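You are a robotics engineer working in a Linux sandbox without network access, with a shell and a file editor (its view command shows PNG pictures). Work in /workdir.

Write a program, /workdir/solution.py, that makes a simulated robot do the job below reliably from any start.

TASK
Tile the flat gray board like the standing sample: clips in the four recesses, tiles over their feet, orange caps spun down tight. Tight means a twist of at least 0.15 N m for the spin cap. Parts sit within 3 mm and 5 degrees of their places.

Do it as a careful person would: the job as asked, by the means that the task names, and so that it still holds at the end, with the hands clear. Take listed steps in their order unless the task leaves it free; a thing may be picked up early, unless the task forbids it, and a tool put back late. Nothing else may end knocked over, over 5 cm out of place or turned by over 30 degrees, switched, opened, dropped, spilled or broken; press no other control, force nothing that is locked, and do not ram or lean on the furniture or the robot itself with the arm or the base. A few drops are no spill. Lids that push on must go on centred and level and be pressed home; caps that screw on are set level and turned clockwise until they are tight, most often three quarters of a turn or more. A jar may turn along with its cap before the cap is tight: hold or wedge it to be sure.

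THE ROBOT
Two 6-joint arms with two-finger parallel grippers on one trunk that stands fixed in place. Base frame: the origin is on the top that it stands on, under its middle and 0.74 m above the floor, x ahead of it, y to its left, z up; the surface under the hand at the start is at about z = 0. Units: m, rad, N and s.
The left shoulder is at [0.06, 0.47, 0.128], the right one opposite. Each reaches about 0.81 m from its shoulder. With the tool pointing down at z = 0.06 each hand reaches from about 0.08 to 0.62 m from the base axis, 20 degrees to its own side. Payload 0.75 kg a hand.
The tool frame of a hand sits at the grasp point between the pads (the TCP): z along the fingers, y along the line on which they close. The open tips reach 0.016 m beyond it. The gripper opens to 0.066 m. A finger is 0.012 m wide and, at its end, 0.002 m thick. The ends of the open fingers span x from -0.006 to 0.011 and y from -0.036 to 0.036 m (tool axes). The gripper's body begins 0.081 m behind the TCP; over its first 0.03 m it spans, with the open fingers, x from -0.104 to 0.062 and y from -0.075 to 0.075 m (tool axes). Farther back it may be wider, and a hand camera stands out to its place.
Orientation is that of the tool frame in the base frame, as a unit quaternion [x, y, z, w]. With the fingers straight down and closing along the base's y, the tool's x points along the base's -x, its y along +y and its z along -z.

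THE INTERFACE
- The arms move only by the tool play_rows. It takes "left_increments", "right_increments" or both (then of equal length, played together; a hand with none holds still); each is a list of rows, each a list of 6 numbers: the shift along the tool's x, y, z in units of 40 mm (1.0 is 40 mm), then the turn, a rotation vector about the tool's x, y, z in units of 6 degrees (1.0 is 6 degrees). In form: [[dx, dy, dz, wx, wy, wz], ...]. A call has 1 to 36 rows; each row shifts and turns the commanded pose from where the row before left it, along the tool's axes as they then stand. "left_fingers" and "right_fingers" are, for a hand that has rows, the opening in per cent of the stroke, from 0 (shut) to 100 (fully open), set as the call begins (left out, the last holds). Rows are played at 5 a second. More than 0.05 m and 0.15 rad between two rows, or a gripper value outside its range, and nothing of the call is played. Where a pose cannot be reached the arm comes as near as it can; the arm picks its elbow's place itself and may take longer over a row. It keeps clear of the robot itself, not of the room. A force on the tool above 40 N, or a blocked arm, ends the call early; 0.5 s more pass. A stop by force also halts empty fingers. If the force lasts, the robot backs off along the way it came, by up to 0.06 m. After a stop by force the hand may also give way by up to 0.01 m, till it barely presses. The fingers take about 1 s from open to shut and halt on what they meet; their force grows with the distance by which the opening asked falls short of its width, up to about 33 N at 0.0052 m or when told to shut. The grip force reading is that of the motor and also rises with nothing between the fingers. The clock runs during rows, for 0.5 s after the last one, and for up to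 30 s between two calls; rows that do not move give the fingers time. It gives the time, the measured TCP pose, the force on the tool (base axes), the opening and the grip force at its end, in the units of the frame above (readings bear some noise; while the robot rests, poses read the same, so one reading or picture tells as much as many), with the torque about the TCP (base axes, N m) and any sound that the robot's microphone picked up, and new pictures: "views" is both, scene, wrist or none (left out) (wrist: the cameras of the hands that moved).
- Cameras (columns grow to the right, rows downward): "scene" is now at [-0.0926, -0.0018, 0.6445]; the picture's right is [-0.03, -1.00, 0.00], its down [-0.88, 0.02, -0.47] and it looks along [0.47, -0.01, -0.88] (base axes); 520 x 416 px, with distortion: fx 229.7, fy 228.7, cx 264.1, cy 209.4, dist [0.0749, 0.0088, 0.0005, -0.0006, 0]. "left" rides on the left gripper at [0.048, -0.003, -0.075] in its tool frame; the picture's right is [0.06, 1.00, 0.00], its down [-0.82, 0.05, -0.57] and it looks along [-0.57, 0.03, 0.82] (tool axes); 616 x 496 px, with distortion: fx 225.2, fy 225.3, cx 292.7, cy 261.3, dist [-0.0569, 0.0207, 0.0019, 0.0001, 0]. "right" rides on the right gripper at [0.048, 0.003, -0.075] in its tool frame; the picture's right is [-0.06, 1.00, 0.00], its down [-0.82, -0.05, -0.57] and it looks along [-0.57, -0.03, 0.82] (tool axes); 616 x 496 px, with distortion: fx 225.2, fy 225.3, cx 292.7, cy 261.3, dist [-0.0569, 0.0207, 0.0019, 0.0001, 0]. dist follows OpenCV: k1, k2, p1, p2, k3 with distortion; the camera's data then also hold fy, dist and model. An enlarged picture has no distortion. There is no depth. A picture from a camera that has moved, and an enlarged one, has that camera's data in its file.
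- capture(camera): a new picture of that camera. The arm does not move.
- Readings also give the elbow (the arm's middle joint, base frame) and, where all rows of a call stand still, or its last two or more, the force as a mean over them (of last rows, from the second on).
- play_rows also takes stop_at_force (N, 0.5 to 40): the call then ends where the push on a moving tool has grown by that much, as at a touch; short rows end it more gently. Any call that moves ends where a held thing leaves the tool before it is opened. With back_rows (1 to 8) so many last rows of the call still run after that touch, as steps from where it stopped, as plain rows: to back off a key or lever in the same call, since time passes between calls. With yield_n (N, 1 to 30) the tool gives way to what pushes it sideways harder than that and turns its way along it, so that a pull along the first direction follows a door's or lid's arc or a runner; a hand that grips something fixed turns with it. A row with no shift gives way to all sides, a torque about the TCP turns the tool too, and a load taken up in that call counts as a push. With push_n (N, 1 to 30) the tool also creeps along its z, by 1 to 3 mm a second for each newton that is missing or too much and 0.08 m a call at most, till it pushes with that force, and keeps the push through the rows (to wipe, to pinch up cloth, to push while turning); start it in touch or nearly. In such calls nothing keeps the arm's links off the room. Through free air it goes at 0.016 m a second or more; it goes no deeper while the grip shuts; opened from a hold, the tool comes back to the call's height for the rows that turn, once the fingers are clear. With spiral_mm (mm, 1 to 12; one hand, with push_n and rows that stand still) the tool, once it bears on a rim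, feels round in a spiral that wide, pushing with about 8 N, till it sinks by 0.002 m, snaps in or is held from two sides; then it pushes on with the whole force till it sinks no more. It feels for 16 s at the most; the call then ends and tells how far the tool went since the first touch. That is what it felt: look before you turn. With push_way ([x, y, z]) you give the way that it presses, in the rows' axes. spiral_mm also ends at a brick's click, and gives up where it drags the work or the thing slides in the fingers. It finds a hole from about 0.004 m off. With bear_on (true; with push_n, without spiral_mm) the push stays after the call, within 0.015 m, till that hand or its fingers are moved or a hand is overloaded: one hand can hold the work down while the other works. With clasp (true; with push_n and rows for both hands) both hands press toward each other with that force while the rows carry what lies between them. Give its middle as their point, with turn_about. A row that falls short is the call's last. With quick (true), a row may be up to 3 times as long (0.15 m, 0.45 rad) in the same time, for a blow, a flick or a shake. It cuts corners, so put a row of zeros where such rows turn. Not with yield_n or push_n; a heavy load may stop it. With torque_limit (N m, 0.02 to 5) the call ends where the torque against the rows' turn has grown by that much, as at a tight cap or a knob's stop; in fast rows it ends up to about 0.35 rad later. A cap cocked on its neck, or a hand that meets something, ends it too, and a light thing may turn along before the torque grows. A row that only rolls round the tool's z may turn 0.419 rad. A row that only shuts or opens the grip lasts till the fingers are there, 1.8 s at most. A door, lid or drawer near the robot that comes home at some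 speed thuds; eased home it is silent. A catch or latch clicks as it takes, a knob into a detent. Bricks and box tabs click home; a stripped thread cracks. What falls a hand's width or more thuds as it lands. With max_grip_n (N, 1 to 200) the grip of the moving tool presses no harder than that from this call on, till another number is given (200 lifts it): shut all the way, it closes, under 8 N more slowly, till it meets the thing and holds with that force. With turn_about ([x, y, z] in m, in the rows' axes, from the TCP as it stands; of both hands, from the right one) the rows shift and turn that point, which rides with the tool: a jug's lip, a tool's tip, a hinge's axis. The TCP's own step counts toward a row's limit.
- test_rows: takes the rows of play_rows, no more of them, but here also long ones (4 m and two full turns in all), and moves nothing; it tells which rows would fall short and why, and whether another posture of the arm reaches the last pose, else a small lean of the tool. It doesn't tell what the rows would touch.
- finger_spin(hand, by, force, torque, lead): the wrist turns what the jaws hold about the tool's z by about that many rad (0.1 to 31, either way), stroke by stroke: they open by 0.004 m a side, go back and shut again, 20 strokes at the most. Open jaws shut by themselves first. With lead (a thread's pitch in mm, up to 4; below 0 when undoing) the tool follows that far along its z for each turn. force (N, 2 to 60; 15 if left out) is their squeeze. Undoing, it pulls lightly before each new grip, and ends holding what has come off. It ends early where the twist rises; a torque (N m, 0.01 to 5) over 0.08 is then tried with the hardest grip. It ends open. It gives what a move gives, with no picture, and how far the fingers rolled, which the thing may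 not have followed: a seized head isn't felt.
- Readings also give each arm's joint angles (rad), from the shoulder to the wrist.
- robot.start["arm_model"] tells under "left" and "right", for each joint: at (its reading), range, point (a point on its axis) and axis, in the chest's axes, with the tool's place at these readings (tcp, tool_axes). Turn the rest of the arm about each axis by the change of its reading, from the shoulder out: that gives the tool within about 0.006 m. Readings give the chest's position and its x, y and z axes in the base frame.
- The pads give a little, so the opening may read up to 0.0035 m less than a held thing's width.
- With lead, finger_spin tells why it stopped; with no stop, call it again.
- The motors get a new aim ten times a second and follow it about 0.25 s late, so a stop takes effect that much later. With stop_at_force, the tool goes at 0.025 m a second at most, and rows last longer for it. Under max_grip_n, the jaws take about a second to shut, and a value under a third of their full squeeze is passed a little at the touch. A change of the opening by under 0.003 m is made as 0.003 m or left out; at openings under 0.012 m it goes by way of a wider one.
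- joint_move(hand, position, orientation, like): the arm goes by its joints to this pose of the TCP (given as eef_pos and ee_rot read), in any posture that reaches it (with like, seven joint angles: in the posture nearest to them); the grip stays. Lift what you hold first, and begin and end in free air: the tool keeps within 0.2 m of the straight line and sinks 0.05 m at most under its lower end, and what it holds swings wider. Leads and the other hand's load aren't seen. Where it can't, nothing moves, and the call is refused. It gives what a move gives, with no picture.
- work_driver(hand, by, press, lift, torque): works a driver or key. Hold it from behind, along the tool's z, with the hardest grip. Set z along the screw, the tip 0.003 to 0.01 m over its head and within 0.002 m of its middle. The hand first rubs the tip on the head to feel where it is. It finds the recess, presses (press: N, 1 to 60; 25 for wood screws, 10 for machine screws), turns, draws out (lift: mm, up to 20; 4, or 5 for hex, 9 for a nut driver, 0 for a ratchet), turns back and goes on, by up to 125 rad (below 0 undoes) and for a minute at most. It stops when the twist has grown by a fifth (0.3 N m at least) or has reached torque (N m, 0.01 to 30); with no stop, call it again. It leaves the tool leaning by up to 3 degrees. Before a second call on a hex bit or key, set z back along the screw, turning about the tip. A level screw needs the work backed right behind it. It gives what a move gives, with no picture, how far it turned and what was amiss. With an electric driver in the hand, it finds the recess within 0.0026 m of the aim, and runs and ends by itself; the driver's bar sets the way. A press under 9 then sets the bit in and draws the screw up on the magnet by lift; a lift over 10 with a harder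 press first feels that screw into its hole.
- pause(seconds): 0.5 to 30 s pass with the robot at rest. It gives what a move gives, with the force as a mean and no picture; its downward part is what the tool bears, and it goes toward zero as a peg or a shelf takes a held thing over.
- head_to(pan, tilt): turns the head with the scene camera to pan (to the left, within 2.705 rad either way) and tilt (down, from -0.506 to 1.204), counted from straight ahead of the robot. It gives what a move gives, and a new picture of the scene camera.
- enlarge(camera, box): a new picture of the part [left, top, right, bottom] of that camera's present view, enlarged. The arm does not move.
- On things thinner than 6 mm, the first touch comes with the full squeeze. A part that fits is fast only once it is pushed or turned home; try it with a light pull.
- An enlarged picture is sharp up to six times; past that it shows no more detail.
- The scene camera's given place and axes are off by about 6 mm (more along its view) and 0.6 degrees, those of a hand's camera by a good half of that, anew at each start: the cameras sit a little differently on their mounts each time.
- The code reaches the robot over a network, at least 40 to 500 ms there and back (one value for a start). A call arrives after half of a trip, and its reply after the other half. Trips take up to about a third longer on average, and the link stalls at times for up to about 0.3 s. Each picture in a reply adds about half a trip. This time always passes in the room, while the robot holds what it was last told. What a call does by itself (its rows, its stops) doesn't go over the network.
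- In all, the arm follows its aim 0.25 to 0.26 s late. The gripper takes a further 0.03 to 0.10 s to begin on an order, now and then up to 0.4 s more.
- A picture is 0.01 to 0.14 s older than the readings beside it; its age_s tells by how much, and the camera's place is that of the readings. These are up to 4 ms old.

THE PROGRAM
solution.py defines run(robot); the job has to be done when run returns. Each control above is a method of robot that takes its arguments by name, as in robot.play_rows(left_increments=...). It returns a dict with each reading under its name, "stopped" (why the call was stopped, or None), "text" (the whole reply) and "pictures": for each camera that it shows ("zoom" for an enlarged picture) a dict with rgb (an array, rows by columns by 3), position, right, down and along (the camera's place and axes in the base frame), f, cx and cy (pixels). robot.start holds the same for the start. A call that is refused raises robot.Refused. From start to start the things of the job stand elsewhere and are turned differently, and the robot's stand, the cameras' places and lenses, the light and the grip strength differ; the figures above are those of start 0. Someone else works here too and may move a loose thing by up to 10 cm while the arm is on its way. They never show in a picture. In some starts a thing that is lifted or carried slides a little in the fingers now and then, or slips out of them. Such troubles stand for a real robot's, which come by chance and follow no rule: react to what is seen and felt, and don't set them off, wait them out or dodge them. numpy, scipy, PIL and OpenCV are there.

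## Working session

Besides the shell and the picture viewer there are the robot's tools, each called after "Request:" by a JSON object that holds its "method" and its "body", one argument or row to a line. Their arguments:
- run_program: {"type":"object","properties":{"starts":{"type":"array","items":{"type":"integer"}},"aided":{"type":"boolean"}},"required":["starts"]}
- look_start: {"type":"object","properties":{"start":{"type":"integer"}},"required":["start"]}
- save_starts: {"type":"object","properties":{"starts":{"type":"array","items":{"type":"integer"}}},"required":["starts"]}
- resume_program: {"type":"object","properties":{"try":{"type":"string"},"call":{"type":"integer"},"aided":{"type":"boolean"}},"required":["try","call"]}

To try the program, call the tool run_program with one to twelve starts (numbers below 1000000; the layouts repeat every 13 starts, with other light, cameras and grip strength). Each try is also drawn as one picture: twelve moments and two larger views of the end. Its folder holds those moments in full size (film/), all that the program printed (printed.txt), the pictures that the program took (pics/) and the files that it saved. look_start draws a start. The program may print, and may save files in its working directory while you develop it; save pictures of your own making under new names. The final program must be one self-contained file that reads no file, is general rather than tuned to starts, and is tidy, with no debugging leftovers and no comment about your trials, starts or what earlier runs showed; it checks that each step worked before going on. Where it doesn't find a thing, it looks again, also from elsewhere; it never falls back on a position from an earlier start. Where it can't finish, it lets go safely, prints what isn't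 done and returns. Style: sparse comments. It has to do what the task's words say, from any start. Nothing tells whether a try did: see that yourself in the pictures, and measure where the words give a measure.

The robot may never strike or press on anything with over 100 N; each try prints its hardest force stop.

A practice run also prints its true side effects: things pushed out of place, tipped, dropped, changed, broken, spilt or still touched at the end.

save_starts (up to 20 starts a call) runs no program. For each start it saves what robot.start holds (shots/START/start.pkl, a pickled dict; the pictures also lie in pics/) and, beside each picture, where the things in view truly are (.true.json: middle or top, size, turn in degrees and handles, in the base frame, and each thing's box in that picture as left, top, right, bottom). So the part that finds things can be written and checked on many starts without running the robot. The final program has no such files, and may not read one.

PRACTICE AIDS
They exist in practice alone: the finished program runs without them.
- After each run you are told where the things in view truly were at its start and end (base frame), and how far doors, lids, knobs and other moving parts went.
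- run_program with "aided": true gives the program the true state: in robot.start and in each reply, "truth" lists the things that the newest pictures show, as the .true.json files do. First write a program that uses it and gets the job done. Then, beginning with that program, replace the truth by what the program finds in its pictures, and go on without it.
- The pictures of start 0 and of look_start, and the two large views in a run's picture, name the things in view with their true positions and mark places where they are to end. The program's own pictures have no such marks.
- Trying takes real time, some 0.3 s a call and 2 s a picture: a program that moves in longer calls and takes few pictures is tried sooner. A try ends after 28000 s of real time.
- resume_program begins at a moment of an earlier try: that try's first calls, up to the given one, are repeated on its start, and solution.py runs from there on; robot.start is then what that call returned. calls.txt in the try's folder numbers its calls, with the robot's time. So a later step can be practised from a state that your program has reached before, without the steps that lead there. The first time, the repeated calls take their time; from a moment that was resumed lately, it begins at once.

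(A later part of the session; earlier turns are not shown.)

```bash
cd /workdir && cat dev/p3.py dev/p4.py
```

```text
# ---------------------------------------------------------------- keeping clear

TIP = shift(3 * MM, 0, 16 * MM)
ROLL_AXIS = np.array([0, 0, TIP[2, 3]])
OPEN = 66 * MM


def block(T, x, y, z, radius=0.0):
    """An obstacle: a box with these bounds in the frame T, grown sideways by a radius."""
    bounds = np.array([x, y, z], float)
    return inv(T @ pose(p=bounds.mean(1))), np.ptp(bounds, axis=1) / 2, radius, apply(T, box(*bounds.ravel()))[:, 2].max()


def blocks_of(kind, T):
    if kind == 'cap':
        return [block(T, (0, 0), (0, 0), (0, 5 * MM), 18 * MM), block(T, (0, 0), (0, 0), (0, CAP_H), 14 * MM)]
    return [block(T, *zip(s.min(0), s.max(0))) for s in solids(kind)]


def stacked(blocks, above=-1.0):
    return [np.array(column) for column in zip(*(b for b in blocks if b[3] > above))]


def gaps_to(blocks, P):
    frames, half, radius, _ = blocks
    Q = abs(P @ frames[:, :3, :3].transpose(0, 2, 1) + frames[:, None, :3, 3]) - half[:, None]
    Q = np.maximum(Q, 0)
    return np.hypot(np.maximum(np.hypot(Q[..., 0], Q[..., 1]) - radius[:, None], 0), Q[..., 2]).min(1)


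def clearance(blocks, P):
    return gaps_to(blocks, P).min()


def lattice(low, high, step):
    """Points on the faces of a box."""
    axes = [np.linspace(a, b, int(np.ceil(abs(b - a) / step)) + 1) for a, b in zip(low, high)]
    P = np.array(list(itertools.product(*axes)))
    return P[(np.isclose(P, low) | np.isclose(P, high)).any(1)]


FINGER = np.vstack([lattice((-2 - 0.42 * h, 0, 16 - h), (9 + 0.15 * h, 2 + 0.62 * h, 16 - h), 5 + h / 6)
                    for h in (0, 4, 8, 13, 19, 26, 34, 44, 58)]) * MM
BODY = np.vstack([lattice((-104, -75, -131), (62, 75, -81), 26), box(30, 62, -22, 22, -60, -60),
                  ring(50, -170, 8), ring(50, -220, 8)]) * MM


def finger_points(width):
    P = FINGER + [0, width / 2, 0]
    return np.vstack([P, P * [1, -1, 1]])


def part_points(kind):
    if kind == 'cap':
        return np.vstack(solids(kind) + [ring(9 * MM, 0, 8)])
    return np.vstack([lattice(s.min(0), s.max(0), 10 * MM) for s in solids(kind)])


def body_clear(blocks, tool):
    P = apply(tool, BODY)
    return min(clearance(blocks, P), P[:, 2].min()) > 12 * MM


def hand_clear(blocks, tool, width, margin):
    return clearance(blocks, apply(tool, finger_points(width))) > margin and body_clear(blocks, tool)


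# ---------------------------------------------------------------- the arms

UPPER_ARM, FOREARM, HAND, ELBOW_SET = np.hypot(0.0595, 0.3), 0.3, 0.1997, np.arctan2(0.0595, 0.3)
LOWEST = np.array([-2.9, -1.7, ELBOW_SET + 0.36, -2.9, 0.25, -2.85])
HIGHEST = np.array([2.9, 1.15, 2.56, 2.9, 2.1, 2.85])
FRICTION = np.array([0.002, 0.011, 0.007, 0.002, 0.003, 0.002])
SLACK = np.array([0.001, 0.008, 0.004, 0.002, 0.002, 0.002])
EASE = np.array([0.003, 0.0015, 0.012, 0.015, 0.015, 0.05])


def forward(q):
    """The tool's pose in the shoulder's frame at these joint angles."""
    return (pose(rz(q[0]) @ ry(q[1])) @ pose(ry(q[2]), (0.0595, 0, 0.3))
            @ pose(rz(q[3]) @ ry(q[4]) @ rz(q[5]), (0, 0, FOREARM)) @ shift(z=HAND))


def joints(T):
    x, y, z = T[:3, 3] - HAND * T[:3, 2]
    bend = np.arccos(np.clip((x * x + y * y + z * z - UPPER_ARM ** 2 - FOREARM ** 2) / (2 * UPPER_ARM * FOREARM), -1, 1))
    swing = np.arctan2(y, x)
    lift = np.arctan2(np.hypot(x, y), z) - np.arctan2(FOREARM * np.sin(bend), UPPER_ARM + FOREARM * np.cos(bend))
    M = (rz(swing) @ ry(lift + bend)).T @ T[:3, :3]
    return np.array([swing, lift - ELBOW_SET, bend + ELBOW_SET, np.arctan2(M[1, 2], M[0, 2]),
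                     np.arccos(np.clip(M[2, 2], -1, 1)), np.arctan2(M[2, 1], -M[2, 0])])


def between(A, B, step, turn=0.12):
    """Poses on the straight way from A to B, without A."""
    v = rotvec(A[:3, :3].T @ B[:3, :3])
    count = int(max(1, np.ceil(np.linalg.norm(B[:3, 3] - A[:3, 3]) / step), np.ceil(np.linalg.norm(v) / turn)))
    return [pose(A[:3, :3] @ rot(v * k), A[:3, 3] + (B[:3, 3] - A[:3, 3]) * k) for k in np.arange(1, count + 1) / count]


def hand_at(x, y, z, yaw, lean=0.0):
    """The tool's pose with its fingertips at a point, leaning about the line on which they close."""
    return flat(x, y, z + 6 * MM * abs(np.sin(lean)), yaw) @ DOWN @ pose(ry(lean)) @ inv(TIP)


class Arm:
    """One arm, with a model that turns what its motors read into true poses in the board's frame."""

    SPREAD = np.repeat([8 * MM, 0.015, 0.025, 0.06, 1.5 * MM, 0.007], 3)

    def __init__(self, robot, hand):
        self.robot, self.hand = robot, hand
        self.mounting = shift(0.06, 0.47 * SIDE[hand], 0.128)
        self.shoulder = self.mounting
        self.errors, self.sightings = np.zeros(18), []
        self.gains, self.held, self.opening, self.shunned = 1.0, None, OPEN, []
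        self.note(robot.start)
        self.aim, self.sag, self.adrift = self.q, np.zeros(6), False
        self.lens = View(robot.start['pictures'][hand])
        self.mount = inv(self.mounting @ forward(self.q)) @ self.lens.T

    def note(self, reply):
        R = Rotation.from_quat(reply[self.hand + '_ee_rot']).as_matrix()
        self.q = joints(inv(self.mounting) @ pose(R, reply[self.hand + '_eef_pos']))
        self.width, self.force = reply[self.hand + '_gripper_width'], np.array(reply[self.hand + '_ft_force'])
        self.twist = reply[self.hand + '_torque'][2]
        self.reply = reply

    def ask(self, control, **arguments):
        try:
            self.note(control(**arguments))
        except self.robot.Refused as refusal:
            raise Trouble(f'the robot refused a move: {refusal}') from None
        return self.reply

    def model(self, q, errors):
        return self.shoulder @ nudge(errors[:6]) @ forward(q + errors[6:12]) @ nudge(errors[12:])

    @property
    def tool(self):
        return self.model(self.q, self.errors)

    def joints_for(self, T):
        e = self.errors
        return joints(inv(self.shoulder @ nudge(e[:6])) @ T @ inv(nudge(e[12:]))) - e[6:12]

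    def reaches(self, T, spare=0.0):
        q = self.joints_for(T)
        return (q > LOWEST + spare).all() and (q < HIGHEST - spare).all()

    def upright(self, spot, roll):
        """The pose with the fingers straight down on a spot and the wrist's last joint at this angle."""
        T = shift(*spot[:3, 3]) @ DOWN @ shift(*-ROLL_AXIS)
        return T @ flat(0, 0, 0, roll - self.joints_for(T)[5])

    def learn(self, fit):
        """Refits the model, given where the board appeared to be in a view taken with this hand."""
        self.sightings.append((self.q, inv(fit.T) @ self.tool))

        def residuals(x):
            errors = x * self.SPREAD
            return np.concatenate([x] + [unnudge(inv(seen) @ self.model(q, errors)) / np.repeat([0.3 * MM, 0.1 * DEG], 3)
                                         for q, seen in self.sightings])
        self.errors = least_squares(residuals, self.errors / self.SPREAD).x * self.SPREAD

    def play(self, aims, turn=0.145, **options):
        """Sends the motors through these joint angles; tells whether a stop that was asked for ended it."""
        poses = [forward(self.aim)]
        for q in aims:
            poses += between(poses[-1], forward(q), 45 * MM, turn)
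        rows = [(unnudge(inv(A) @ B) / np.repeat([40 * MM, 6 * DEG], 3)).tolist() for A, B in zip(poses, poses[1:])]
        for first in range(0, len(rows), 36):
            reply = self.ask(self.robot.play_rows, **options, **{self.hand + '_increments': rows[first:first + 36],
                                                                 self.hand + '_fingers': 100 * self.opening / OPEN})
            if reply['stopped'] or 'out of reach' in reply['text']:
                self.aim, self.adrift = self.q, True
                if 'torque_limit' in options and 'torque' in (reply['stopped'] or ''):
                    return True
                raise Trouble(reply['stopped'] or f'a place is out of the {self.hand} arm\'s reach')
        self.aim = aims[-1]
        if not self.touching:
            self.sag = np.clip(self.sag, self.aim - self.q - FRICTION, self.aim - self.q + FRICTION)
        return False

    def anchor(self):
        """After a stop the motors' aim is known only roughly; in free air this sets it anew."""
        if self.adrift:
            self.aim, T = self.q, self.mounting @ forward(self.q)
            self.sag, self.adrift = np.zeros(6), False
            with contextlib.suppress(Trouble):
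                self.ask(self.robot.joint_move, hand=self.hand, position=T[:3, 3].tolist(),
                         orientation=Rotation.from_matrix(T[:3, :3]).as_quat().tolist())

    @property
    def touching(self):
        return self.force[2] > 4.5

    def led(self, lead, step):
        """The lead that the soft joints need to make this step, given the one that they have."""
        return np.clip(lead + step, np.minimum(self.sag - FRICTION, lead), np.maximum(self.sag + FRICTION, lead))

    def follow(self, poses):
        lead, aims = self.aim - self.q, []
        for before, goal in itertools.pairwise([self.q] + [self.joints_for(T) for T in poses]):
            if abs(goal - before).max() > 1 or goal[2] < ELBOW_SET + 0.1:
                raise Trouble(f'the {self.hand} arm cannot go that way')
            lead = self.led(lead, 3 * (goal - before))
            aims.append(goal + lead)
        self.play(aims)

    def glide(self, T, step=15 * MM, within=np.inf):
        for _ in range(3):
            self.follow(between(self.tool, T, step))
            if np.linalg.norm(self.miss(T)[0]) < within:
                break

    def miss(self, T, point=TIP[:3, 3]):
        """How far a point of the tool is from where the pose T would have it, and by what turn."""
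        return apply(self.tool, point) - apply(T, point), rotvec(self.tool[:3, :3] @ T[:3, :3].T)

    def trim(self, move, turn, point):
        """Takes out a small miss, mostly with the light joints, since the shoulder sticks."""
        weights = 1 / np.r_[0.3 * MM, 0.3 * MM, 0.6 * MM, 0.8 * DEG, 0.8 * DEG, 0.15 * DEG]
        J = np.column_stack([np.concatenate(self.miss(self.model(self.q - d, self.errors), point))
                             for d in np.eye(6) * 1e-4]) / 1e-4 * weights[:, None]
        step = -np.linalg.solve(J.T @ J + np.diag(EASE ** -2), J.T @ (np.r_[move, turn] * weights))
        step = np.clip(step, -0.03, 0.03) * (abs(step) > 0.0015)
        lead = self.aim - self.q
        if not step[1] and not self.touching:
            lead[1] = self.sag[1]
        self.play([self.q + lead + step + np.sign(step) * SLACK * (step * (lead - self.sag) < 0)])

    def settle(self, T, near, high, point=TIP[:3, 3], tries=7):
        """Trims the pose till a point of the tool is near enough, sideways and in height."""
        limits = np.r_[np.broadcast_to(near, 2), high]
        for left in range(tries, -1, -1):
            move, turn = self.miss(T, point)
            good = (abs(move) < limits).all() and (abs(turn) < np.array([1.2, 1.2, 0.5]) * DEG).all()
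            if good or not left:
                return good
            if abs(move[2]) > high + 3 * MM or abs(turn[:2]).max() > 1.5 * DEG:
                self.glide(T, 8 * MM)
            else:
                self.trim(move * (abs(move) > limits * [0.5, 0.5, 1]), turn, point)

    def sink(self, T, point, tries=6):
        """Goes straight down to a pose or till it touches; gives the height that was left."""
        for left in range(tries, -1, -1):
            move, turn = self.miss(T, point)
            if move[2] < 0.6 * MM or self.touching or not left:
                return move[2]
            if move[2] > 3.5 * MM and left > tries - 3:
                self.glide(up(T, min(move[2] / 5, 2 * MM)), 6 * MM)
            else:
                self.trim(move * (abs(move) > 0.4 * MM), turn, point)

    def fingers(self, opening, **options):
        self.opening = opening
        self.play([self.aim] * 2, **options)

    def view(self, around=None):
        """A picture from the hand's camera; enlarged to hold the points `around`, if given."""
        if around is None:
            self.play([self.aim], views='wrist')
            picture = self.reply['pictures'][self.hand]
        else:
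            picture = enlarged(self.robot, self.hand, self.lens.moved(self.tool @ self.mount), around, 130)
        view = View(picture, self.gains).moved(self.tool @ self.mount)
        return view.without([apply(self.tool, s) for s in finger_solids(self.width)], int(view.f[0] / 75))


def enlarged(robot, camera, wide, P, least):
    uv = wide.project(P)
    size = np.minimum(wide.size * max((np.ptp(uv, axis=0) / wide.size).max(), least / wide.size[0]), wide.size)
    corner = np.clip((uv.min(0) + uv.max(0) - size) / 2, 0, wide.size - size)
    return robot.enlarge(camera=camera, box=np.r_[corner, corner + size].astype(int).tolist())['pictures']['zoom']


def route(arm, goal, blocks):
    """Poses that take the hand to the goal, swinging round the shoulder; None if no way is clear."""
    def polar(T):
        T = inv(arm.shoulder) @ T
        x, y, z = T[:3, 3] - HAND * T[:3, 2]
        swing, yaw = np.arctan2(y, x), yaw_of(T)
        return np.r_[swing, np.hypot(x, y), z, wrap(yaw - swing), rotvec(DOWN[:3, :3] @ rz(-yaw) @ T[:3, :3])]

    def placed(c):
        R = rz(c[0] + c[3]) @ DOWN[:3, :3] @ rot(c[4:])
        return arm.shoulder @ pose(R, (c[1] * np.cos(c[0]), c[1] * np.sin(c[0]), c[2])) @ shift(z=HAND)

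    def leg(a, b):
        d = b - a
        count = int(np.ceil(max(np.linalg.norm([d[0] * max(a[1], b[1]), d[1], d[2]]) / 0.026,
                                (abs(d[0] + d[3]) + np.linalg.norm(d[4:])) / 0.125, 1e-6)))
        return [placed(a + d * k / count) for k in range(1, count + 1)]
    points = np.vstack([finger_points(arm.opening), BODY] + ([arm.held.points()] if arm.held else []))
    first, last = polar(arm.tool), polar(goal)
    margin = min(12 * MM, *(0.7 * clearance(blocks, apply(T, points)) for T in (arm.tool, goal)))
    ways = [[first, last]]
    for rise, limits in itertools.product((0, 0.04, 0.1), ((0, 0.6), (0, 0.5), (0.28, 0.43), (0.3, 0.36), (0.25, 0.28))):
        top = max(first[2], last[2]) + rise
        via = [np.r_[c[0], min(np.clip(c[1], *limits), np.sqrt(0.585 ** 2 - top ** 2)), top, c[3:]] for c in (first, last)]
        ways += [[first, via[0], via[1], last], [first, via[0], np.r_[via[0][:3], via[1][3:]], via[1], last],
                 [first, via[0], np.r_[via[1][:3], via[0][3:]], via[1], last]]
    for way in ways:
        poses = [T for a, b in itertools.pairwise(way) for T in leg(a, b)]
        if all(clearance(blocks, apply(T, points)) > margin and (arm.reaches(T, -0.1) or apart(T, goal) < 0.02)
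               for T in poses):
            return poses
    return None


# ---------------------------------------------------------------- the workplace

CARRY, TILE_TOP = 72 * MM, BOARD_TOP + TILE_H
BOARD = box(-0.115, 0.115, -0.14, 0.14, 0.002, BOARD_TOP)
BARE = lattice((-0.1, -0.045, BOARD_TOP), (0.1, 0.045, BOARD_TOP), 7 * MM)
SAMPLE = shift(0.2625, 0, 0.1194) @ pose(ry(-60 * DEG))
STAND = np.vstack([apply(SAMPLE, box(-0.11, 0.25, -0.15, 0.15, 0, 0)), box(0.205, 0.36, -0.15, 0.15, 0, 0.025)])


class Part:
    def __init__(self, kind, T):
        self.kind, self.T = kind, T
        self.done, self.in_hand, self.twist = None, None, 0.0

    def points(self):
        return apply(self.in_hand, part_points(self.kind))

    def hulls(self):
        return [apply(self.T, s) for s in solids(self.kind)]

    @property
    def tipped(self):
        return tilt_of(self.T) > 45 * DEG

    @property
    def over_board(self):
        """The height above the board of the part's lowest point there; infinite if it lies beside the board."""
        P = apply(self.T, part_points(self.kind))
        return P[(abs(P[:, :2]) < (0.105, 0.125)).all(1), 2].min(initial=np.inf) - BOARD_TOP

    @property
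    def on_board(self):
        return self.over_board < np.inf


def surroundings(kind, T):
    P = corners(kind)
    return apply(T, box(*np.column_stack([P.min(0) - 0.012, P.max(0) + 0.012]).ravel()))


class Workplace:
    """Both arms, the cameras and what is known about the things on the bench."""

    def __init__(self, robot):
        self.robot, self.parts = robot, []
        self.arms = [Arm(robot, hand) for hand in SIDE]
        self.base, self.scene_fix, self.gains = np.eye(4), np.eye(4), 1.0
        self.fixtures, self.bench, self.picture, self.wanted = [], None, None, set()

    def robot_blocks(self):
        shoulders = [arm.shoulder @ shift(*arm.errors[:2]) for arm in self.arms]
        trunk = self.base @ shift(*np.mean([arm.errors[:2] for arm in self.arms], 0))
        return [block(trunk, (0, 0), (0, 0), (0, 0.03), 0.054),
                *(block(trunk, (-0.1, -0.2 * z), (0, 0), (z, z + 0.05), 0.03) for z in np.arange(0, 0.4, 0.05)),
                *(block(T, (-0.1, 0), (0, 0), (-0.13, -0.108), 0.108) for T in shoulders),
                *(block(T, (0, 0), (0, 0), (-0.13, 0.04), 0.07) for T in shoulders)]

    def blocks(self, but=None, above=-1.0):
        loose = [b for p in self.parts if p.in_hand is None and p is not but for b in blocks_of(p.kind, p.T)]
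        return stacked(self.robot_blocks() + self.fixtures + loose, above)

    def travel(self, arm, goal):
        for other in self.arms:
            if other is not arm:
                self.park(other)
        self.drive(arm, goal)

    def drive(self, arm, goal):
        arm.anchor()
        poses = route(arm, goal, self.blocks())
        if poses is None:
            raise Trouble(f'no clear way for the {arm.hand} hand')
        arm.follow(poses + poses[-1:])

    def park(self, arm):
        goal = arm.shoulder @ flat(0, 0, 0, 0.15 * SIDE[arm.hand]) @ shift(0.25, 0, 0.09) @ DOWN
        if apart(arm.tool, goal) > 0.04:
            self.drive(arm, goal)

    def park_both(self):
        for arm in sorted(self.arms, key=lambda a: -a.tool[2, 3]):
            self.park(arm)

    def turn_head(self, pan):
        self.picture = self.robot.head_to(pan=pan, tilt=1.05)['pictures']['scene']
        return self.scene_view(self.picture)

    def scene_view(self, picture):
        view = View(picture, self.gains)
        view.T = self.scene_fix @ view.T
        return view

    def scene_zoom(self, P):
        return self.scene_view(enlarged(self.robot, 'scene', self.scene_view(self.picture), P, 90))

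    def locate_board(self):
        """Finds the board, and from here on keeps every place in its frame."""
        self.park_both()
        for pan in (0, 0.4, -0.4):
            wide = self.turn_head(pan)
            fit = find_board(wide, Plan(0.05, 0.6, -0.45, 0.45), 28)
            if fit and fit.share > 0.6:
                break
        else:
            raise Trouble('the board is not to be seen')
        close = self.scene_zoom(apply(fit.T, box(-0.12, 0.12, -0.14, 0.14, 0, 0.02)))
        level = flat(*fit.T[:2, 3], 0, yaw_of(fit.T))
        fit = Fit([close], rim_marks, fit.T, doubt(15, (1, 1, 10)), (3, 2))
        fit = Fit([close], board_marks, pose(level[:3, :3], fit.T[:3, 3]), doubt((30, 30, 10), (0.5, 0.5, 5)), (3, 2, 1.5))
        self.scene_fix = inv(fit.T)
        self.gains = self.balance(self.scene_view(self.picture))
        self.adopt(inv(flat(*fit.T[:2, 3], 0, yaw_of(fit.T))))

    def adopt(self, base):
        self.base = base
        for arm in self.arms:
            arm.shoulder = self.base @ arm.mounting
        here, (x, y) = np.eye(4), base[:2, 3]
        self.bench = Plan(x - 0.12, x + 0.78, y - 0.76, y + 0.76, 2.5 * MM)
        self.fixtures = [
            block(here, (-0.115, 0.115), (-0.14, 0.14), (0, BOARD_TOP)),
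            *(block(here, (-0.115, 0.115), (0.122 * s, 0.14 * s), (0, RAIL_TOP)) for s in (1, -1)),
            *(block(shift(0.103 * r, 0.132 * s), (0, 0), (0, 0), (0, 0.025), 0.006) for r in (1, -1) for s in (1, -1)),
            block(here, (0.195, 0.37), (-0.155, 0.155), (0, 0.03)),
            block(SAMPLE, (-0.115, 0.23), (-0.15, 0.15), (-0.12, 0.002)),
            *(block(SAMPLE, (x, x), (y, y), (0, 0.031), 0.015) for x, y in RECESSES)]

    @staticmethod
    def balance(view):
        colour = np.median(view.colour_at(BARE), 0)
        return BOARD_COLOUR / colour * colour.mean() / BOARD_COLOUR.mean()

    def read_sample(self, x, y):
        """The kind of tile that the sample has at a place; the outer rows are long tiles."""
        view = self.scene_view(self.picture)
        colour, board = (np.median(view.colour_at(P), 0) for P in (
            apply(SAMPLE, lattice((x - 0.01, y - 0.04, 0), (x + 0.01, y + 0.04, 0), 5 * MM)), BARE))
        hue = cv2.cvtColor(colour[None, None] / 255, cv2.COLOR_RGB2HSV)[0, 0, 0]
        LOG('sample', x, y, colour, board, hue)
        if x:
            return 'white' if colour.mean() > 0.9 * board.mean() else 'grey'
        return min(('red', 'yellow', 'green'), key=lambda kind: abs(wrap(hue - TINTS[kind][0], 360)))

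    def head_views(self):
        self.park_both()
        wide, corner = self.scene_view(self.picture), self.base[:2, 3]
        region = lattice((corner[0] - 0.02, corner[1] - 0.68, 0), (corner[0] + 0.72, corner[1] + 0.64, 0), 0.04)
        uv, size = np.clip(wide.project(region), 0, wide.size), wide.size / 3.2
        starts = [np.linspace(a, b - s, int(np.ceil((b - a - s) / (0.9 * s))) + 1)
                  for a, b, s in zip(uv.min(0), uv.max(0), size)]
        boxes = [np.r_[c, c + size].astype(int).tolist() for c in np.array(list(itertools.product(*starts)))]
        return [self.scene_view(self.robot.enlarge(camera='scene', box=b)['pictures']['zoom']) for b in boxes]

    def hand_views(self, arm):
        views = []
        for swing, radius in itertools.product((0.3, -0.3, -0.85, -1.4), (0.25, 0.45)):
            goal = arm.shoulder @ flat(0, 0, 0, swing * SIDE[arm.hand]) @ shift(radius, 0, 0.06) @ DOWN
            if arm.reaches(goal, 0.1) and hand_clear(self.blocks(), goal, OPEN, 20 * MM):
                self.travel(arm, goal)
                views.append(arm.view())
        return views

    def look_over(self, spot):
        """Brings a hand's camera to face a spot from up to three sides, and yields the arm at each."""
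        def lookouts(arm):
            toward, blocks = np.arctan2(*(spot - arm.shoulder)[1::-1, 3]), self.blocks()
            sides = (next((T for back, lean in itertools.product((0.05, 0, 0.1, 0.15), (0, -15, 15, -30))
                           for T in [flat(*spot[:2, 3], 0, toward + turn * DEG) @ hand_at(-back, 0, 0.115, 0, lean * DEG)]
                           if arm.reaches(T, 0.1) and hand_clear(blocks, T, OPEN, 15 * MM)), None)
                     for turn in (-65, 0, 65, 120, -120, 30, -30))
            return arm, [T for T in sides if T is not None][:3]
        arm, goals = max(map(lookouts, sorted(self.arms, key=lambda a: apart(a.shoulder, spot))), key=lambda l: len(l[1]))
        arm.opening = OPEN
        for goal in goals:
            self.travel(arm, goal)
            yield arm

    def lacks(self, kind):
        return sum(p.kind == kind for p in self.parts) < STOCK[kind]

    def unexplained(self, views, kind):
        """The views without the sample, the known parts of this kind and what stands in front of a tile."""
        known = [p for p in self.parts if p.kind == kind or (kind in TILE_LENGTH and p.kind not in TILE_LENGTH)]
        return [view.without([STAND] + [hull for p in known for hull in p.hulls()]) for view in views]

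    def search(self, views):
        """Notes the parts, not known yet, that these views show upright on the bench."""
        for kind in filter(self.lacks, STOCK):
            known = [p.T for p in self.parts if p.kind == kind]
            for T in find_parts([view.without([BOARD]) for view in self.unexplained(views, kind)], kind, self.bench):
                if self.lacks(kind) and not Part(kind, T).on_board and not any(same_spot(kind, S, T) for S in known):
                    self.parts.append(Part(kind, T))
                    LOG('found', kind, T[:3, 3] * 1000, round(yaw_of(T) / DEG))

    def hunt(self, views):
        """Takes a close look wherever these views show the colour of a part that is missing."""
        for kind in filter(self.lacks, sorted(self.wanted)):
            size = TILE_LENGTH.get(kind, 0.04) / 2 + 0.045
            seen = traces(self.unexplained(views, kind), kind, self.bench, 0.02)
            for spot in self.bench.peaks(*seen, 0.2 if kind in TILE_LENGTH else 0.1, size / 2, 5):
                if self.lacks(kind):
                    LOG('trace', kind, spot[:2, 3] * 1000)
                    x, y = spot[:2, 3]
                    region = (x - size, x + size, y - size, y + size)
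                    close = self.unexplained([arm.view(box(*region, 0, 0.04)) for arm in self.look_over(spot)], kind)
                    KEEP(close, kind, region)
                    T = find_fallen(close, kind, Plan(*region)) if close else None
                    if (T is not None and Part(kind, T).over_board > -7 * MM
                            and all(apart(p.T, T) > 12 * MM for p in self.parts if p.kind == kind)):
                        self.parts.append(Part(kind, T))
                        TRUTH(self, None, kind, T)
        self.search(views)

    def find_missing(self):
        if any(map(self.lacks, self.wanted)):
            self.hunt(self.head_views())

    def calibrate(self, arm):
        """Learns where the arm's camera sits and how its readings err, from views of its fingers and the board."""
        fit = Fit([arm.lens.moved(arm.mount)], finger_marks(self.robot.start[arm.hand + '_gripper_width']), np.eye(4),
                  doubt(3, 0.4, arm.mount[:3, 3]), (9, 7, 5, 3, 2, 1, 1))
        arm.mount = inv(fit.T) @ arm.mount
        toward = np.arctan2(*-arm.shoulder[1::-1, 3])
        for back, aside, height, turn, lean in ((0.08, 0, 0.12, 0, 0), (0.06, 0.07, 0.09, -55, 0), (0.06, -0.07, 0.09, 55, 0),
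                                                (0.15, 0, 0.08, 0, 12), (0.03, -0.04, 0.09, 125, 0),
                                                (0.03, 0.04, 0.09, -125, 0), (0.07, 0, 0.075, 0, -8)):
            poses = (flat(0, 0, height, toward) @ flat(-back - more, aside, 0, turn * DEG) @ DOWN @ pose(ry(-lean * DEG))
                     for more in np.arange(0, 0.15, 0.02))
            goal = next((T for T in poses if arm.reaches(T, 0.12) and hand_clear(self.blocks(), T, OPEN, 15 * MM)), None)
            if goal is None:
                continue
            self.travel(arm, goal)
            view = arm.view()
            fit = Fit([view], rim_marks, np.eye(4), doubt(4, 1), (8, 6, 4, 2))
            if not arm.sightings or fit.share < 0.85:
                fit = find_board(view, Plan(-0.16, 0.16, -0.18, 0.18, 3 * MM), 12, (-8, -4, 0, 4, 8)) or fit
            fit = Fit([view], board_marks, fit.T, doubt(5, 2), (2, 1.5, 1, 1))
            LOG(arm.hand, 'board', unnudge(fit.T) * U, round(fit.share, 2), fit.count)
            if fit.share > 0.85 and fit.count > 300:
                arm.learn(fit)
                if len(arm.sightings) == 1:
                    arm.gains = self.balance(view.moved(arm.tool @ arm.mount))
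        if len(arm.sightings) < 4:
            raise Trouble(f'the {arm.hand} camera did not make out the board')

    def sight(self, arm, part, prior, reaches, marks=None, tries=(), least=0.6):
        """Fits a part, lying or held, in a close picture, if need be from other first guesses; None if it is not there."""
        T = part.T if part.in_hand is None else arm.tool @ part.in_hand
        marks = marks or marks_of(part.kind, not part.tipped)
        others = [hull for p in self.parts if p is not part and p.in_hand is None and p.kind not in TILE_LENGTH
                  and T[2, 3] < p.T[2, 3] + (0.01 if part.kind == 'cap' and p.kind == 'clip' else 0.02) for hull in p.hulls()]
        view = arm.view(surroundings(part.kind, T))
        view = view.without(others + [BOARD] * bool(T[2, 3] < 5 * MM and tilt_of(T) < 3 * DEG))
        fit = Fit([view], marks, T, prior, reaches)
        if fit.share < 0.8:
            fit = max([fit] + [Fit([view], marks, T @ other, prior, reaches) for other in tries], key=lambda f: f.count * f.share)
        colour = overlap(view, part.kind, fit.T)[0]
        LOG('sight', part.kind, part.in_hand is not None, unnudge(inv(T) @ fit.T) * U, 'share %.2f n %d colour %.2f seen %.2f' % (fit.share, fit.count, colour, overlap(view, part.kind, fit.T)[1]), view=view, fit=fit)
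        tinted = colour > 0.2 or fit.share > 0.9 or part.kind in TILE_LENGTH or part.in_hand is not None
        return fit if fit.share > least and fit.count > 15 and tinted else None
```

```bash
cd /workdir && cat dev/p5.py; sed -n 1,300p dev/p6.py
```

```text
# ---------------------------------------------------------------- taking hold

PEEK, SLANT = 32 * MM, 35 * DEG
LEANS = (0, 7, -7, 14, -14, 22, -22, 32, -32)
Grip = collections.namedtuple('Grip', 'T opening cost final')


def lowest(kind, T):
    return corners(kind, T)[:, 2].min()


def hover(kind, place, hand):
    """The tool's pose that has a part at carrying height over a place; higher for a tile that may droop."""
    return up(place @ hand, max(CARRY - lowest(kind, place), 15 * MM) + (kind in TILE_LENGTH) * abs((hand @ TIP)[1, 3]) / 3)


def grips_of(kind):
    """Ways to hold a part, in its frame; `final` ones can also fit it to the board."""
    if kind == 'clip':
        holds = [(0, 22, yaw, gap, (yaw % 180 == 0) * 3 + (gap < 30), yaw % 180 != 0)
                 for yaw in (90, -90, 0, 180) for gap in (40, 22)]
    elif kind == 'cap':
        holds = [(0, 10, yaw, gap, gap < 45, True) for yaw in range(0, 360, 30) for gap in (50, 38)]
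    else:
        holds = [(2 * k / TILE_LENGTH[kind], 2.5, yaw, 66, 2.5 * k * k, abs(k) < 2)
                 for yaw in (90, -90) for k in (0, 1, -1, 2, -2)]
    centred = shift(TIP[0, 3] * (kind == 'cap'))
    return [Grip(hand_at(0, y * MM, z * MM, yaw * DEG, lean * DEG) @ centred, gap * MM, cost + abs(lean) / 6,
                 final and abs(lean) < 30) for y, z, yaw, gap, cost, final in holds for lean in LEANS]


def righting_grips(kind, T):
    """Grips across a part that has tipped over, at best with the hand leaning toward its top end."""
    heading, upturned = np.arctan2(T[1, 2], T[0, 2]), tilt_of(T) > 150 * DEG
    sides = {side: 0 for side in range(0, 360, 45)} if upturned else {0: 0, 15: 3, -15: 3}
    if kind == 'clip':
        holds, gaps = ((17, 4), (26, 4), (34, 4)), (30, 20)  # height on the part, depth of the fingertips past it
    else:
        holds, gaps = (((1, 13),), (56, 48)) if upturned else (((17, 7), (17, 4), (14, 3)), (50, 42))
    return [Grip(inv(T) @ flat(*apply(T, (0, 0, z * MM)), heading + side * DEG) @ pose(ry(lean * DEG))
                 @ hand_at(0, 0, -depth * MM, yaw), gap * MM, (SLANT / DEG - lean) / 3 + askew + 4 * k + (gap < gaps[0]), False)
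            for k, (z, depth) in enumerate(holds) for side, askew in sides.items()
            for lean in (35, 28, 20, 10, 0, -20) for yaw in (0, np.pi) for gap in gaps]


def at_rest(kind, hand):
    """A held part on level ground, as nearly upright as the hand can lean."""
    back = -hand[:3, 2]
    axis = np.cross(back, (0, 0, 1))
    T = pose(rot(axis / (np.linalg.norm(axis) + 1e-9) * max(np.arccos(np.clip(back[2], -1, 1)) - SLANT, 0)))
    return up(T, -lowest(kind, T))


def turns(kind, T, step=180):
    return [T @ flat(0, 0, 0, a * DEG) for a in range(0, 360, 30 if kind == 'cap' else step)]


def effort(arm, kind, place, grip, blocks, peek):
    """How awkward it is to hold a part at a place by this grip; None where it cannot be done."""
    low, high = place @ grip.T, hover(kind, place, grip.T)
    if not (arm.reaches(high) and arm.reaches(low) and (not peek or arm.reaches(drawn_back(high, peek)))):
        return None
    room = min(clearance(blocks, apply(T, finger_points(grip.opening))) for T in (low, up(low, 0.02)))
    if room < 2.5 * MM or not all(body_clear(blocks, T) for T in (low, high)):
        return None
    q = arm.joints_for(high)
    return grip.cost / 2 + 0.1 * q[5] ** 2 + 5 * max(0.75 - q[2], 0) + max(7 - room / MM, 0) / 2


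def drawn_back(tool, distance):
    """The tool's pose moved level, away from its camera's side."""
    return shift(*-distance * tool[:2, 0] / np.linalg.norm(tool[:2, 0])) @ tool


class Planner(Workplace):
    """Chooses hands and grips, and spots where a part can change hands."""

    def holds_on(self, part):
        tipped = part.tipped and part.kind not in TILE_LENGTH
        return [(arm, grip) for arm in self.arms
                for grip in (righting_grips(part.kind, part.T) if tipped else grips_of(part.kind))]

    def options(self, part, places, among, peek=0.0):
        """The ways to hold a part at any of these places, easiest first: (cost, arm, grip, place)."""
        blocks = self.blocks(part, lowest(part.kind, places[0]) + 4 * MM)
        near = [arm for arm in self.arms if apart(arm.shoulder, places[0]) < 0.75]
        found = [(effort(arm, part.kind, T, grip, blocks, peek), arm, grip, T) for arm, grip in among for T in places
                 if arm in near and not any(abs(T @ grip.T - failed).max() < 0.1 and apart(T @ grip.T, failed) < 6 * MM
                                            for failed in arm.shunned)]
        return sorted((f for f in found if f[0] is not None), key=lambda f: f[0])

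    def spots(self, part):
        """Places where a part can be set down, on the bench or on what is built so far, and the room round them."""
        tiled = sum(p.kind in TILE_LENGTH for p in self.parts if p.done) == 4
        z, half_x = (TILE_TOP, 0.085) if tiled else (BOARD_TOP, 0.112)
        holes = [] if part.kind in TILE_LENGTH else [block(shift(x, y), (-0.019, 0.019), (-0.013, 0.013), (0, 0.017))
                                                      for x, y in RECESSES]
        levels = {h: [np.concatenate(c) for c in zip(self.blocks(part, h + MM), *([stacked(holes)] if holes else []))]
                  for h in (0.0, z)}
        points = part_points(part.kind)
        for x, y in itertools.product(np.arange(-0.26, 0.1, 0.02), np.arange(-0.36, 0.37, 0.02)):
            height = z if abs(x) < 0.115 and abs(y) < 0.14 else 0.0
            for T in turns(part.kind, shift(x, y, height), 30)[:1 if part.kind == 'cap' else 6]:
                P = apply(T, points)
                if not height or (abs(P[:, 0]).max() < half_x and abs(P[:, 1]).max() < 0.118):
                    room = clearance(levels[height], P)
                    if room > 10 * MM:
                        yield T, room

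    def direct(self, part, goal):
        """The easiest way to take a part to the goal in one grip: (cost, arm, grip, place), or None."""
        takes = self.options(part, [part.T], [h for h in self.holds_on(part) if h[1].final])
        taking = {id(grip): cost for cost, _, grip, _ in takes}
        puts = self.options(part, turns(part.kind, goal), [t[1:3] for t in takes], PEEK * (part.kind == 'cap'))
        return min(((cost + taking[id(grip)], arm, grip, T) for cost, arm, grip, T in puts), key=lambda p: p[0], default=None)

    def relay(self, part, goal):
        """The same for a move to a spot from which another grip leads to the goal."""
        holds = self.holds_on(part)
        takes = self.options(part, [part.T], holds)
        puts = self.options(part, turns(part.kind, goal), [h for h in holds if h[1].final], PEEK * (part.kind == 'cap'))
        taking, putting = ({id(grip): cost for cost, _, grip, _ in ways[::-1]} for ways in (takes, puts))
        first, second = (list({id(way[2]): way[1:3] for way in ways}.values())[:8] for ways in (takes, puts))
        if not first or not second:
            return None
        spots = [(5 * (apart(T, part.T) + apart(T, goal)) + max(30 - room / MM, 0) / 15, T) for T, room in self.spots(part)
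                 if all(min(apart(arm.shoulder, T) for arm, _ in hands) < 0.6 for hands in (first, second))]
        ways = []
        for detour, T in sorted(spots, key=lambda s: s[0]):
            laid = self.options(part, turns(part.kind, T), first)
            again = laid and self.options(part, turns(part.kind, T), second)
            if again:
                onward = detour + min(cost + putting[id(grip)] for cost, _, grip, _ in again)
                ways.append(min(((c + taking[id(g)] + onward, a, g, P) for c, a, g, P in laid), key=lambda w: w[0]))
                if len(ways) == 15:
                    break
        return min(ways, key=lambda w: w[0], default=None)

    def way_out(self, part):
        """For a tile that the fingers cannot get round: (cost, arm, fingertips on its top, a place with more room)."""
        points = part_points(part.kind)
        blocks = self.blocks(part, lowest(part.kind, part.T) + 2 * MM)
        presses = [(arm, Grip(hand_at(0, 0, TILE_H, yaw * DEG, lean * DEG), 0, abs(lean) / 6, False))
                   for arm in self.arms for yaw in range(0, 360, 45) for lean in LEANS]
        presses = [way[1:3] for way in self.options(part, [part.T], presses)[:6]]
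        holds = self.holds_on(part)
        least = np.minimum(gaps_to(blocks, apply(up(part.T, -3 * MM), points)) / 3, 3 * MM)  # nil for what it rests on
        for distance in (0.025, 0.05, 0.08, 0.12):
            ways = []
            for x, y, _ in ring(distance, 0, 12):
                path = between(part.T, shift(x, y) @ part.T, 8 * MM)
                if all((gaps_to(blocks, apply(T, points)) >= least).all() for T in path):
                    pressed, takes = (self.options(part, path[-1:], among) for among in (presses, holds))
                    if pressed and takes:
                        ways.append((pressed[0][0] + takes[0][0], *pressed[0][1:]))
            if ways:
                return min(ways, key=lambda w: w[0])
        return None


# ---------------------------------------------------------------- moving parts

GRIP_WIDTH = {'clip': (0.4 * MM, 13 * MM), 'cap': (20 * MM, 31 * MM)}


class Handler(Planner):
    """Picks parts up and sets them down, checking each step."""

    def lose(self, part, how):
        self.parts.remove(part)
        raise Trouble(f'a {part.kind} part {how}')

    def holds(self, arm, part):
        low, high = GRIP_WIDTH.get(part.kind, (53 * MM, 58.8 * MM))
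        return low < arm.width < high + 7 * MM * (part.kind == 'cap' and part.tipped)

    def approach(self, arm, part, grip):
        """Brings the open fingers to just above a part, looking where it is on the way down."""
        def look(move, turn, reaches):
            level = np.kron(np.eye(2), part.T[:3, :3])
            fit = self.sight(arm, part, level.T @ doubt(move, turn) @ level, reaches, least=0.45 if part.tipped else 0.6)
            part.T = (fit or self.lose(part, 'is no longer in its place')).T
        arm.opening = grip.opening or OPEN
        arm.shunned.append(part.T @ grip.T)
        self.travel(arm, hover(part.kind, part.T, grip.T))
        look((5, 5, 2), (0.5, 0.5, 8), (6, 4, 2.5, 1.5, 1, 1))
        top = corners(part.kind, part.T)[:, 2].max()
        arm.glide(up(part.T @ grip.T, min(top - (part.T @ grip.T @ TIP)[2, 3], 0.03) + 10 * MM))
        look((2, 2, 1), (0.5, 0.5, 2), (3, 2, 1.5, 1, 1))

    def grasp(self, arm, part, grip):
        arm.glide(up(part.T @ grip.T, 2 * MM))
        arm.settle(part.T @ grip.T, 1.2 * MM, 1.5 * MM)
        ST(arm, part.T @ grip.T, 'grasp')
        arm.fingers(0)
        if not self.holds(arm, part):
            self.lose(part, 'got away from the fingers')
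        part.in_hand, arm.held = inv(arm.tool) @ part.T, part
        part.in_hand[1, 3] = inv(grip.T)[1, 3]

    def pick(self, arm, part, grip):
        self.approach(arm, part, grip)
        self.grasp(arm, part, grip)
        arm.glide(hover(part.kind, part.T, grip.T), within=6 * MM)
        self.check_hold(arm)
        arm.shunned.pop()

    def check_hold(self, arm):
        """Measures anew how the part sits in the fingers."""
        part = arm.held
        turn = (2, 2, 0.1) if part.kind == 'cap' else (2.5, 0.4, 1)
        pads = inv(part.in_hand) @ TIP @ shift(z=-5 * MM)
        slips = [pads @ pose(ry(a * DEG), (0, 0, z * MM)) @ inv(pads) for a in (0, 7, -7, 15, -15, 25, -25) for z in (0, 5)]
        prior = doubt(2, turn, pads[:3, 3])
        fit = self.holds(arm, part) and self.sight(arm, part, prior, (4, 2.5, 1.5, 1, 1), tries=slips, least=0.45)
        if fit:
            part.in_hand = inv(arm.tool) @ fit.T
        elif not (part.tipped and self.holds(arm, part)):
            raise Trouble(f'a {part.kind} part slipped')

    def lengthwise(self, kind, T):
        """Refines a tile's place along its length by both its ends, as the head sees them."""
        view = self.scene_zoom(apply(T, box(-0.04, 0.04, -0.135, 0.135, 0, 0.01)))
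        fit = Fit([view], end_marks(kind), T, doubt((0.01, 3, 0.01), 0.01), (4, 2.5, 1.5, 1.5))
        LOG('lengthwise', unnudge(inv(T) @ fit.T) * U, 'y %.2f' % (fit.T[1, 3] * 1000), 'share %.2f n %d' % (fit.share, fit.count), view=view, fit=fit)
        return fit.T if fit.count > 34 else T

    def carry(self, arm, place, height):
        """Takes the held part to this height over a place."""
        self.travel(arm, hover(arm.held.kind, place, inv(arm.held.in_hand)))
        arm.glide(up(place @ inv(arm.held.in_hand), height))
        self.check_hold(arm)

    def align(self, arm, place, near, high=3 * MM):
        in_hand = arm.held.in_hand
        arm.settle(place @ inv(in_hand), near, high, in_hand[:3, 3])
        ST(arm, place @ inv(in_hand), 'aligned', in_hand[:3, 3])
        if apart(arm.tool @ in_hand, place) > 3 * MM:
            raise Trouble(f'the {arm.hand} hand cannot line a part up')

    def sink(self, arm, place):
        in_hand = arm.held.in_hand
        gap = arm.sink(place @ inv(in_hand), in_hand[:3, 3])
        ST(arm, place @ inv(in_hand), 'sunk', in_hand[:3, 3])
        return gap

    def release(self, arm, opening):
        part = arm.held
        part.T = arm.tool @ part.in_hand
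        arm.fingers(opening)
        part.in_hand = arm.held = None
        arm.glide(up(arm.tool, CARRY - part.T[2, 3]), within=8 * MM)

    def set_down(self, arm, place, opening):
        part = arm.held
        self.travel(arm, hover(part.kind, place, inv(part.in_hand)))
        with contextlib.suppress(Trouble):
            self.check_hold(arm)
        arm.glide(up(place @ inv(part.in_hand), 12 * MM))
        self.sink(arm, place)
        self.release(arm, opening)
        part.T = lying(part.T, place[2, 3])

    def drag(self, arm, part, press, place):
        """Draws a part along by pressing the shut fingers on its top."""
        self.approach(arm, part, press)
        start = part.T @ press.T
        arm.fingers(0)
        arm.sink(up(start, -MM), TIP[:3, 3])
        ST(arm, start, 'on top')
        goal = shift(*(place - part.T)[:2, 3]) @ start
        lead = arm.aim - arm.joints_for(arm.tool)
        arm.play([lead + arm.joints_for(up(T, -7 * MM)) for T in [start] + between(start, goal, 4 * MM)])
        ST(arm, goal, 'dragged')
        arm.glide(up(arm.tool, CARRY), within=8 * MM)
        self.parts.remove(part)

    def put_aside(self, arm):
        """Sets the held part down beside the board; one that was tipped over is left to drop onto its foot."""
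        part = arm.held
        arm.glide(up(arm.tool, CARRY - lowest(part.kind, arm.tool @ part.in_hand)), within=8 * MM)
        grip = Grip(inv(part.in_hand), min(arm.width + 20 * MM, OPEN), 0, False)
        rest, tipped = at_rest(part.kind, grip.T), part.tipped
        spots = sorted((s for s in self.spots(part) if not s[0][2, 3]), key=lambda s: apart(s[0], arm.tool) - 8 * min(s[1], 0.04))
        ways = (way for T, _ in spots
                for way in self.options(part, [P @ rest for P in turns(part.kind, T)], [(arm, grip)]) if way[0] < 3)
        place = next((way[3] for way in ways), part.T)
        LOG('aside', part.kind, place[:3, 3] * 1000, 'tilt', round(tilt_of(place) / DEG))
        self.set_down(arm, place, grip.opening)
        if tipped or tilt_of(place) > 3 * DEG:
            self.parts.remove(part)

    def clear_away(self, parts):
        """Moves one of these parts onto the open bench, or draws a tile to where the fingers get round it."""
        tiles = sorted((p for p in parts if p.kind in TILE_LENGTH), key=lambda p: -p.T[2, 3])
        for part in tiles or parts:
            for _, arm, grip, _ in self.options(part, [part.T], self.holds_on(part)):
                LOG('clear', part.kind, part.T[:3, 3] * 1000, 'tilt', round(tilt_of(part.T) / DEG), arm.hand, 'tool tilt', 180 - round(tilt_of(part.T @ grip.T) / DEG))
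                self.pick(arm, part, grip)
                return self.put_aside(arm)
        for part in tiles:
            way = self.way_out(part)
            if way:
                LOG('drag', part.kind, part.T[:3, 3] * 1000, way[3][:3, 3] * 1000)
                return self.drag(way[1], part, *way[2:])
        raise Trouble(f'no hand can get at a {(tiles or parts)[0].kind} part')

    def loose(self, kind):
        """The parts of a kind that are still to be used; if none is known, the hands look over the bench too."""
        for arm in self.arms:
            if all(p.done for p in self.parts if p.kind == kind):
                self.hunt(self.hand_views(arm))
        parts = [p for p in self.parts if p.kind == kind and not p.done]
        if not parts:
            raise Trouble(f'a {kind} part is not to be found')
        return parts

    def fetch(self, kind, goal):
        """Ends with a part of this kind in a hand that can fit it at the goal."""
        for hop in range(6):
            loose = sorted(self.loose(kind), key=lambda p: apart(p.T, goal))
            upright = [p for p in loose if not p.tipped]
            direct = sorted(((way, p) for p in upright for way in [self.direct(p, goal)] if way), key=lambda m: m[0][0])
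            relays = ((way, p) for p in upright for way in [self.relay(p, goal)] if way)
            easy = [m for m in direct if m[0][0] < 6 or hop > 1]
            way, part = next(itertools.chain(easy, relays, direct), (None, None))
            if way is None:
                self.clear_away([p for p in loose if p.tipped] or loose)
                self.find_missing()
                continue
            _, arm, grip, place = way
            LOG('fetch', kind, part.T[:3, 3] * 1000, arm.hand, 'direct' if any(way is m[0] for m in direct) else 'relay', place[:3, 3] * 1000, 'lean %.0f' % (np.arcsin(grip.T[2, 0]) / DEG), 'y %.0f' % ((grip.T @ TIP)[1, 3] * 1000), 'cost %.1f' % way[0])
            self.pick(arm, part, grip)
            if any(way is m[0] for m in direct):
                return arm, part, grip, place
            self.set_down(arm, place, grip.opening)
        raise Trouble(f'no {kind} part can be brought to its place')


# ---------------------------------------------------------------- the job

FLOOR = BOARD_TOP - RECESS_DEPTH
STEM_TOP, THREAD_START, PITCH, STROKE = FLOOR + CLIP_H, 38 * MM, 3 * MM, 4.8
TIGHT, FIRM = 0.15, 0.29  # N m; the second leaves room for the wrist's own friction in the reading
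CAP_OPENING, ROLL = 40 * MM, np.eye(6)[5]
Step = collections.namedtuple('Step', 'layer action kind x y')
SEARCH = np.array([(0, 0), (0, 0), (1, 0), (-1, 0), (0, 1), (0, -1), (0, 0)]) * 0.9 * MM


class Job(Handler):
    """The steps of the job, their order and what to do when one goes wrong."""

    def __init__(self, robot):
        super().__init__(robot)
        self.steps, self.faults, self.mended = [], [], 0

    def seat_clip(self, kind, x, y):
        arm, part, grip, place = self.fetch(kind, shift(x + 0.3 * MM * np.sign(x), y, FLOOR + 0.6 * MM))
        self.carry(arm, place, 10 * MM)
        for dx, dy in SEARCH:
            self.align(arm, shift(dx, dy, 6.5 * MM) @ place, 0.6 * MM)
            if self.sink(arm, shift(dx, dy) @ place) < 1.3 * MM:
                break
            self.check_hold(arm)
        self.release(arm, grip.opening)
        part.T = place
        fit = self.sight(arm, part, doubt(2, (4, 4, 3)), (2.5, 1.5, 1, 1), seated_marks)
        TRUTH(self, arm, part.kind, fit.T if fit else place)
        part.T = (fit or self.lose(part, 'is not where it was put')).T
        if apart(part.T, place) > 2.5 * MM or part.T[2, 3] > FLOOR + 2.4 * MM or tilt_of(part.T) > 3 * DEG:
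            raise Trouble('a clip did not sit down in its recess')
        part.T = lying(part.T, FLOOR)
        return part

    def lower_tile(self, arm, grip, place, middle):
        """Lays the held tile at a place, then slides it along its length till its middle is at y = middle."""
        part = arm.held
        self.align(arm, up(place, 10 * MM), 1.0 * MM)
        self.check_hold(arm)
        part.in_hand = inv(arm.tool) @ self.lengthwise(part.kind, arm.tool @ part.in_hand)
        TRUTH(self, arm, part.kind, arm.tool @ part.in_hand)
        self.align(arm, up(place, 9 * MM), 0.7 * MM)
        self.sink(arm, place)
        place = shift(y=middle - place[1, 3]) @ place
        for left in range(4, -1, -1):
            self.release(arm, OPEN)
            self.measure_tile(arm, part)
            if abs(part.T[1, 3] - middle) < (0.8 if left > 2 else 1.3) * MM and abs(wrap(yaw_of(part.T), np.pi)) < 2 * DEG:
                return
            if left:
                arm.glide(up(part.T @ grip.T, 18 * MM))
                self.grasp(arm, part, grip)
                self.align(arm, place, (0.8 * MM, 0.35 * MM), 2 * MM)
        raise Trouble(f'a {part.kind} tile does not lie true')

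    def measure_tile(self, arm, part):
        part.T = lying(part.T, BOARD_TOP)
        marks = tile_marks(part.kind, crowded=abs(part.T[0, 3]) > JOINT_X)
        fit = self.sight(arm, part, doubt((2, 2, 0.3), (0.3, 0.3, 2)), (4, 2.5, 1.5, 1, 1), marks, least=0.35)
        part.T = self.lengthwise(part.kind, lying((fit or self.lose(part, 'is not where it was put')).T, BOARD_TOP))
        TRUTH(self, arm, part.kind, part.T)

    def lay_half(self, kind, _, y):
        stems = [p.T[0, 3] for p in self.parts if p.kind == 'clip' and p.T[1, 3] * y > 0]
        arm, part, grip, place = self.fetch(kind, shift(np.mean(stems), y, BOARD_TOP))
        entry = STEM_TOP - BOARD_TOP
        self.carry(arm, place, entry + 8 * MM)
        for dx, _ in SEARCH[:4]:
            self.align(arm, shift(dx, 0, entry + 4.5 * MM) @ place, (0.6 * MM, 1.5 * MM))
            if self.sink(arm, shift(dx, 0, entry - 6 * MM) @ place) < 3 * MM:
                break
            self.check_hold(arm)
        else:
            raise Trouble(f'the {kind} tile does not go between the stems')
        self.lower_tile(arm, grip, place, y + 0.4 * MM * np.sign(y))
        return part

    def lay_long(self, kind, x, _):
        side = np.sign(x)
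        edge = max(side * p.T[0, 3] for p in self.parts if p.done and p.kind in TILE_LENGTH and abs(p.T[0, 3]) < 0.03)
        arm, part, grip, place = self.fetch(kind, shift(x + side * (edge + 11 * MM), 0, BOARD_TOP))
        self.carry(arm, place, 14 * MM)
        self.lower_tile(arm, grip, place, 0)
        self.close_joint(part)
        return part

    def creep(self, tile):
        """How far a long tile lies outward of its place, as the head sees it with the hands out of the way."""
        self.park_both()
        view = self.scene_zoom(surroundings(tile.kind, tile.T))
        view = view.without([hull for p in self.parts if p.kind not in TILE_LENGTH for hull in p.hulls()])
        guesses = [shift(np.sign(tile.T[0, 3]) * out * MM) @ tile.T for out in (0, 5, 10)]
        fit = max((Fit([view], end_marks(tile.kind, 70), T, resting(3, 2), (5, 3.5, 2.5, 1.5, 1.5), 5) for T in guesses),
                  key=lambda f: min(f.share, 0.9))
        LOG('creep', fit.T[:2, 3] * 1000, 'yaw %.1f share %.2f n %d' % (wrap(yaw_of(fit.T), np.pi) / DEG, fit.share, fit.count), view=view if fit.share < 0.8 else None, fit=fit)
        if fit.share < 0.5:
            raise Trouble(f'a {tile.kind} tile is not where it was put')
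        tile.T = lying(fit.T, BOARD_TOP)
        return abs(tile.T[0, 3]) - ROW_PITCH

    def close_joint(self, tile):
        for _ in range(3):
            if self.creep(tile) < 0.8 * MM:
                return
            self.push_in(tile)
        if self.creep(tile) > 2 * MM:
            raise Trouble(f'a {tile.kind} tile does not go up to the stems')

    def push_in(self, part):
        """Slides a long tile up to the stems with one finger; the hand leans so that the other clears the tiles."""
        side = np.sign(part.T[0, 3])
        start, end = (shift(side * (x + TILE_W / 2), part.T[1, 3], BOARD_TOP + 3.5 * MM)
                      for x in (abs(part.T[0, 3]) + 4 * MM, ROW_PITCH - 0.8 * MM))
        hands = [(arm, Grip(pose(ry(side * 11 * DEG)) @ hand_at(-side * OPEN / 2, y, 0, yaw * DEG, lean * DEG), OPEN,
                            abs(lean) / 6 + abs(y) / 0.01 + apart(arm.tool, part.T) / 0.1, False))
                 for arm in self.arms for yaw in (90, -90) for lean in LEANS for y in (0, 0.02, -0.02)]
        ways = self.options(part, [start], hands)
        if not ways:
```

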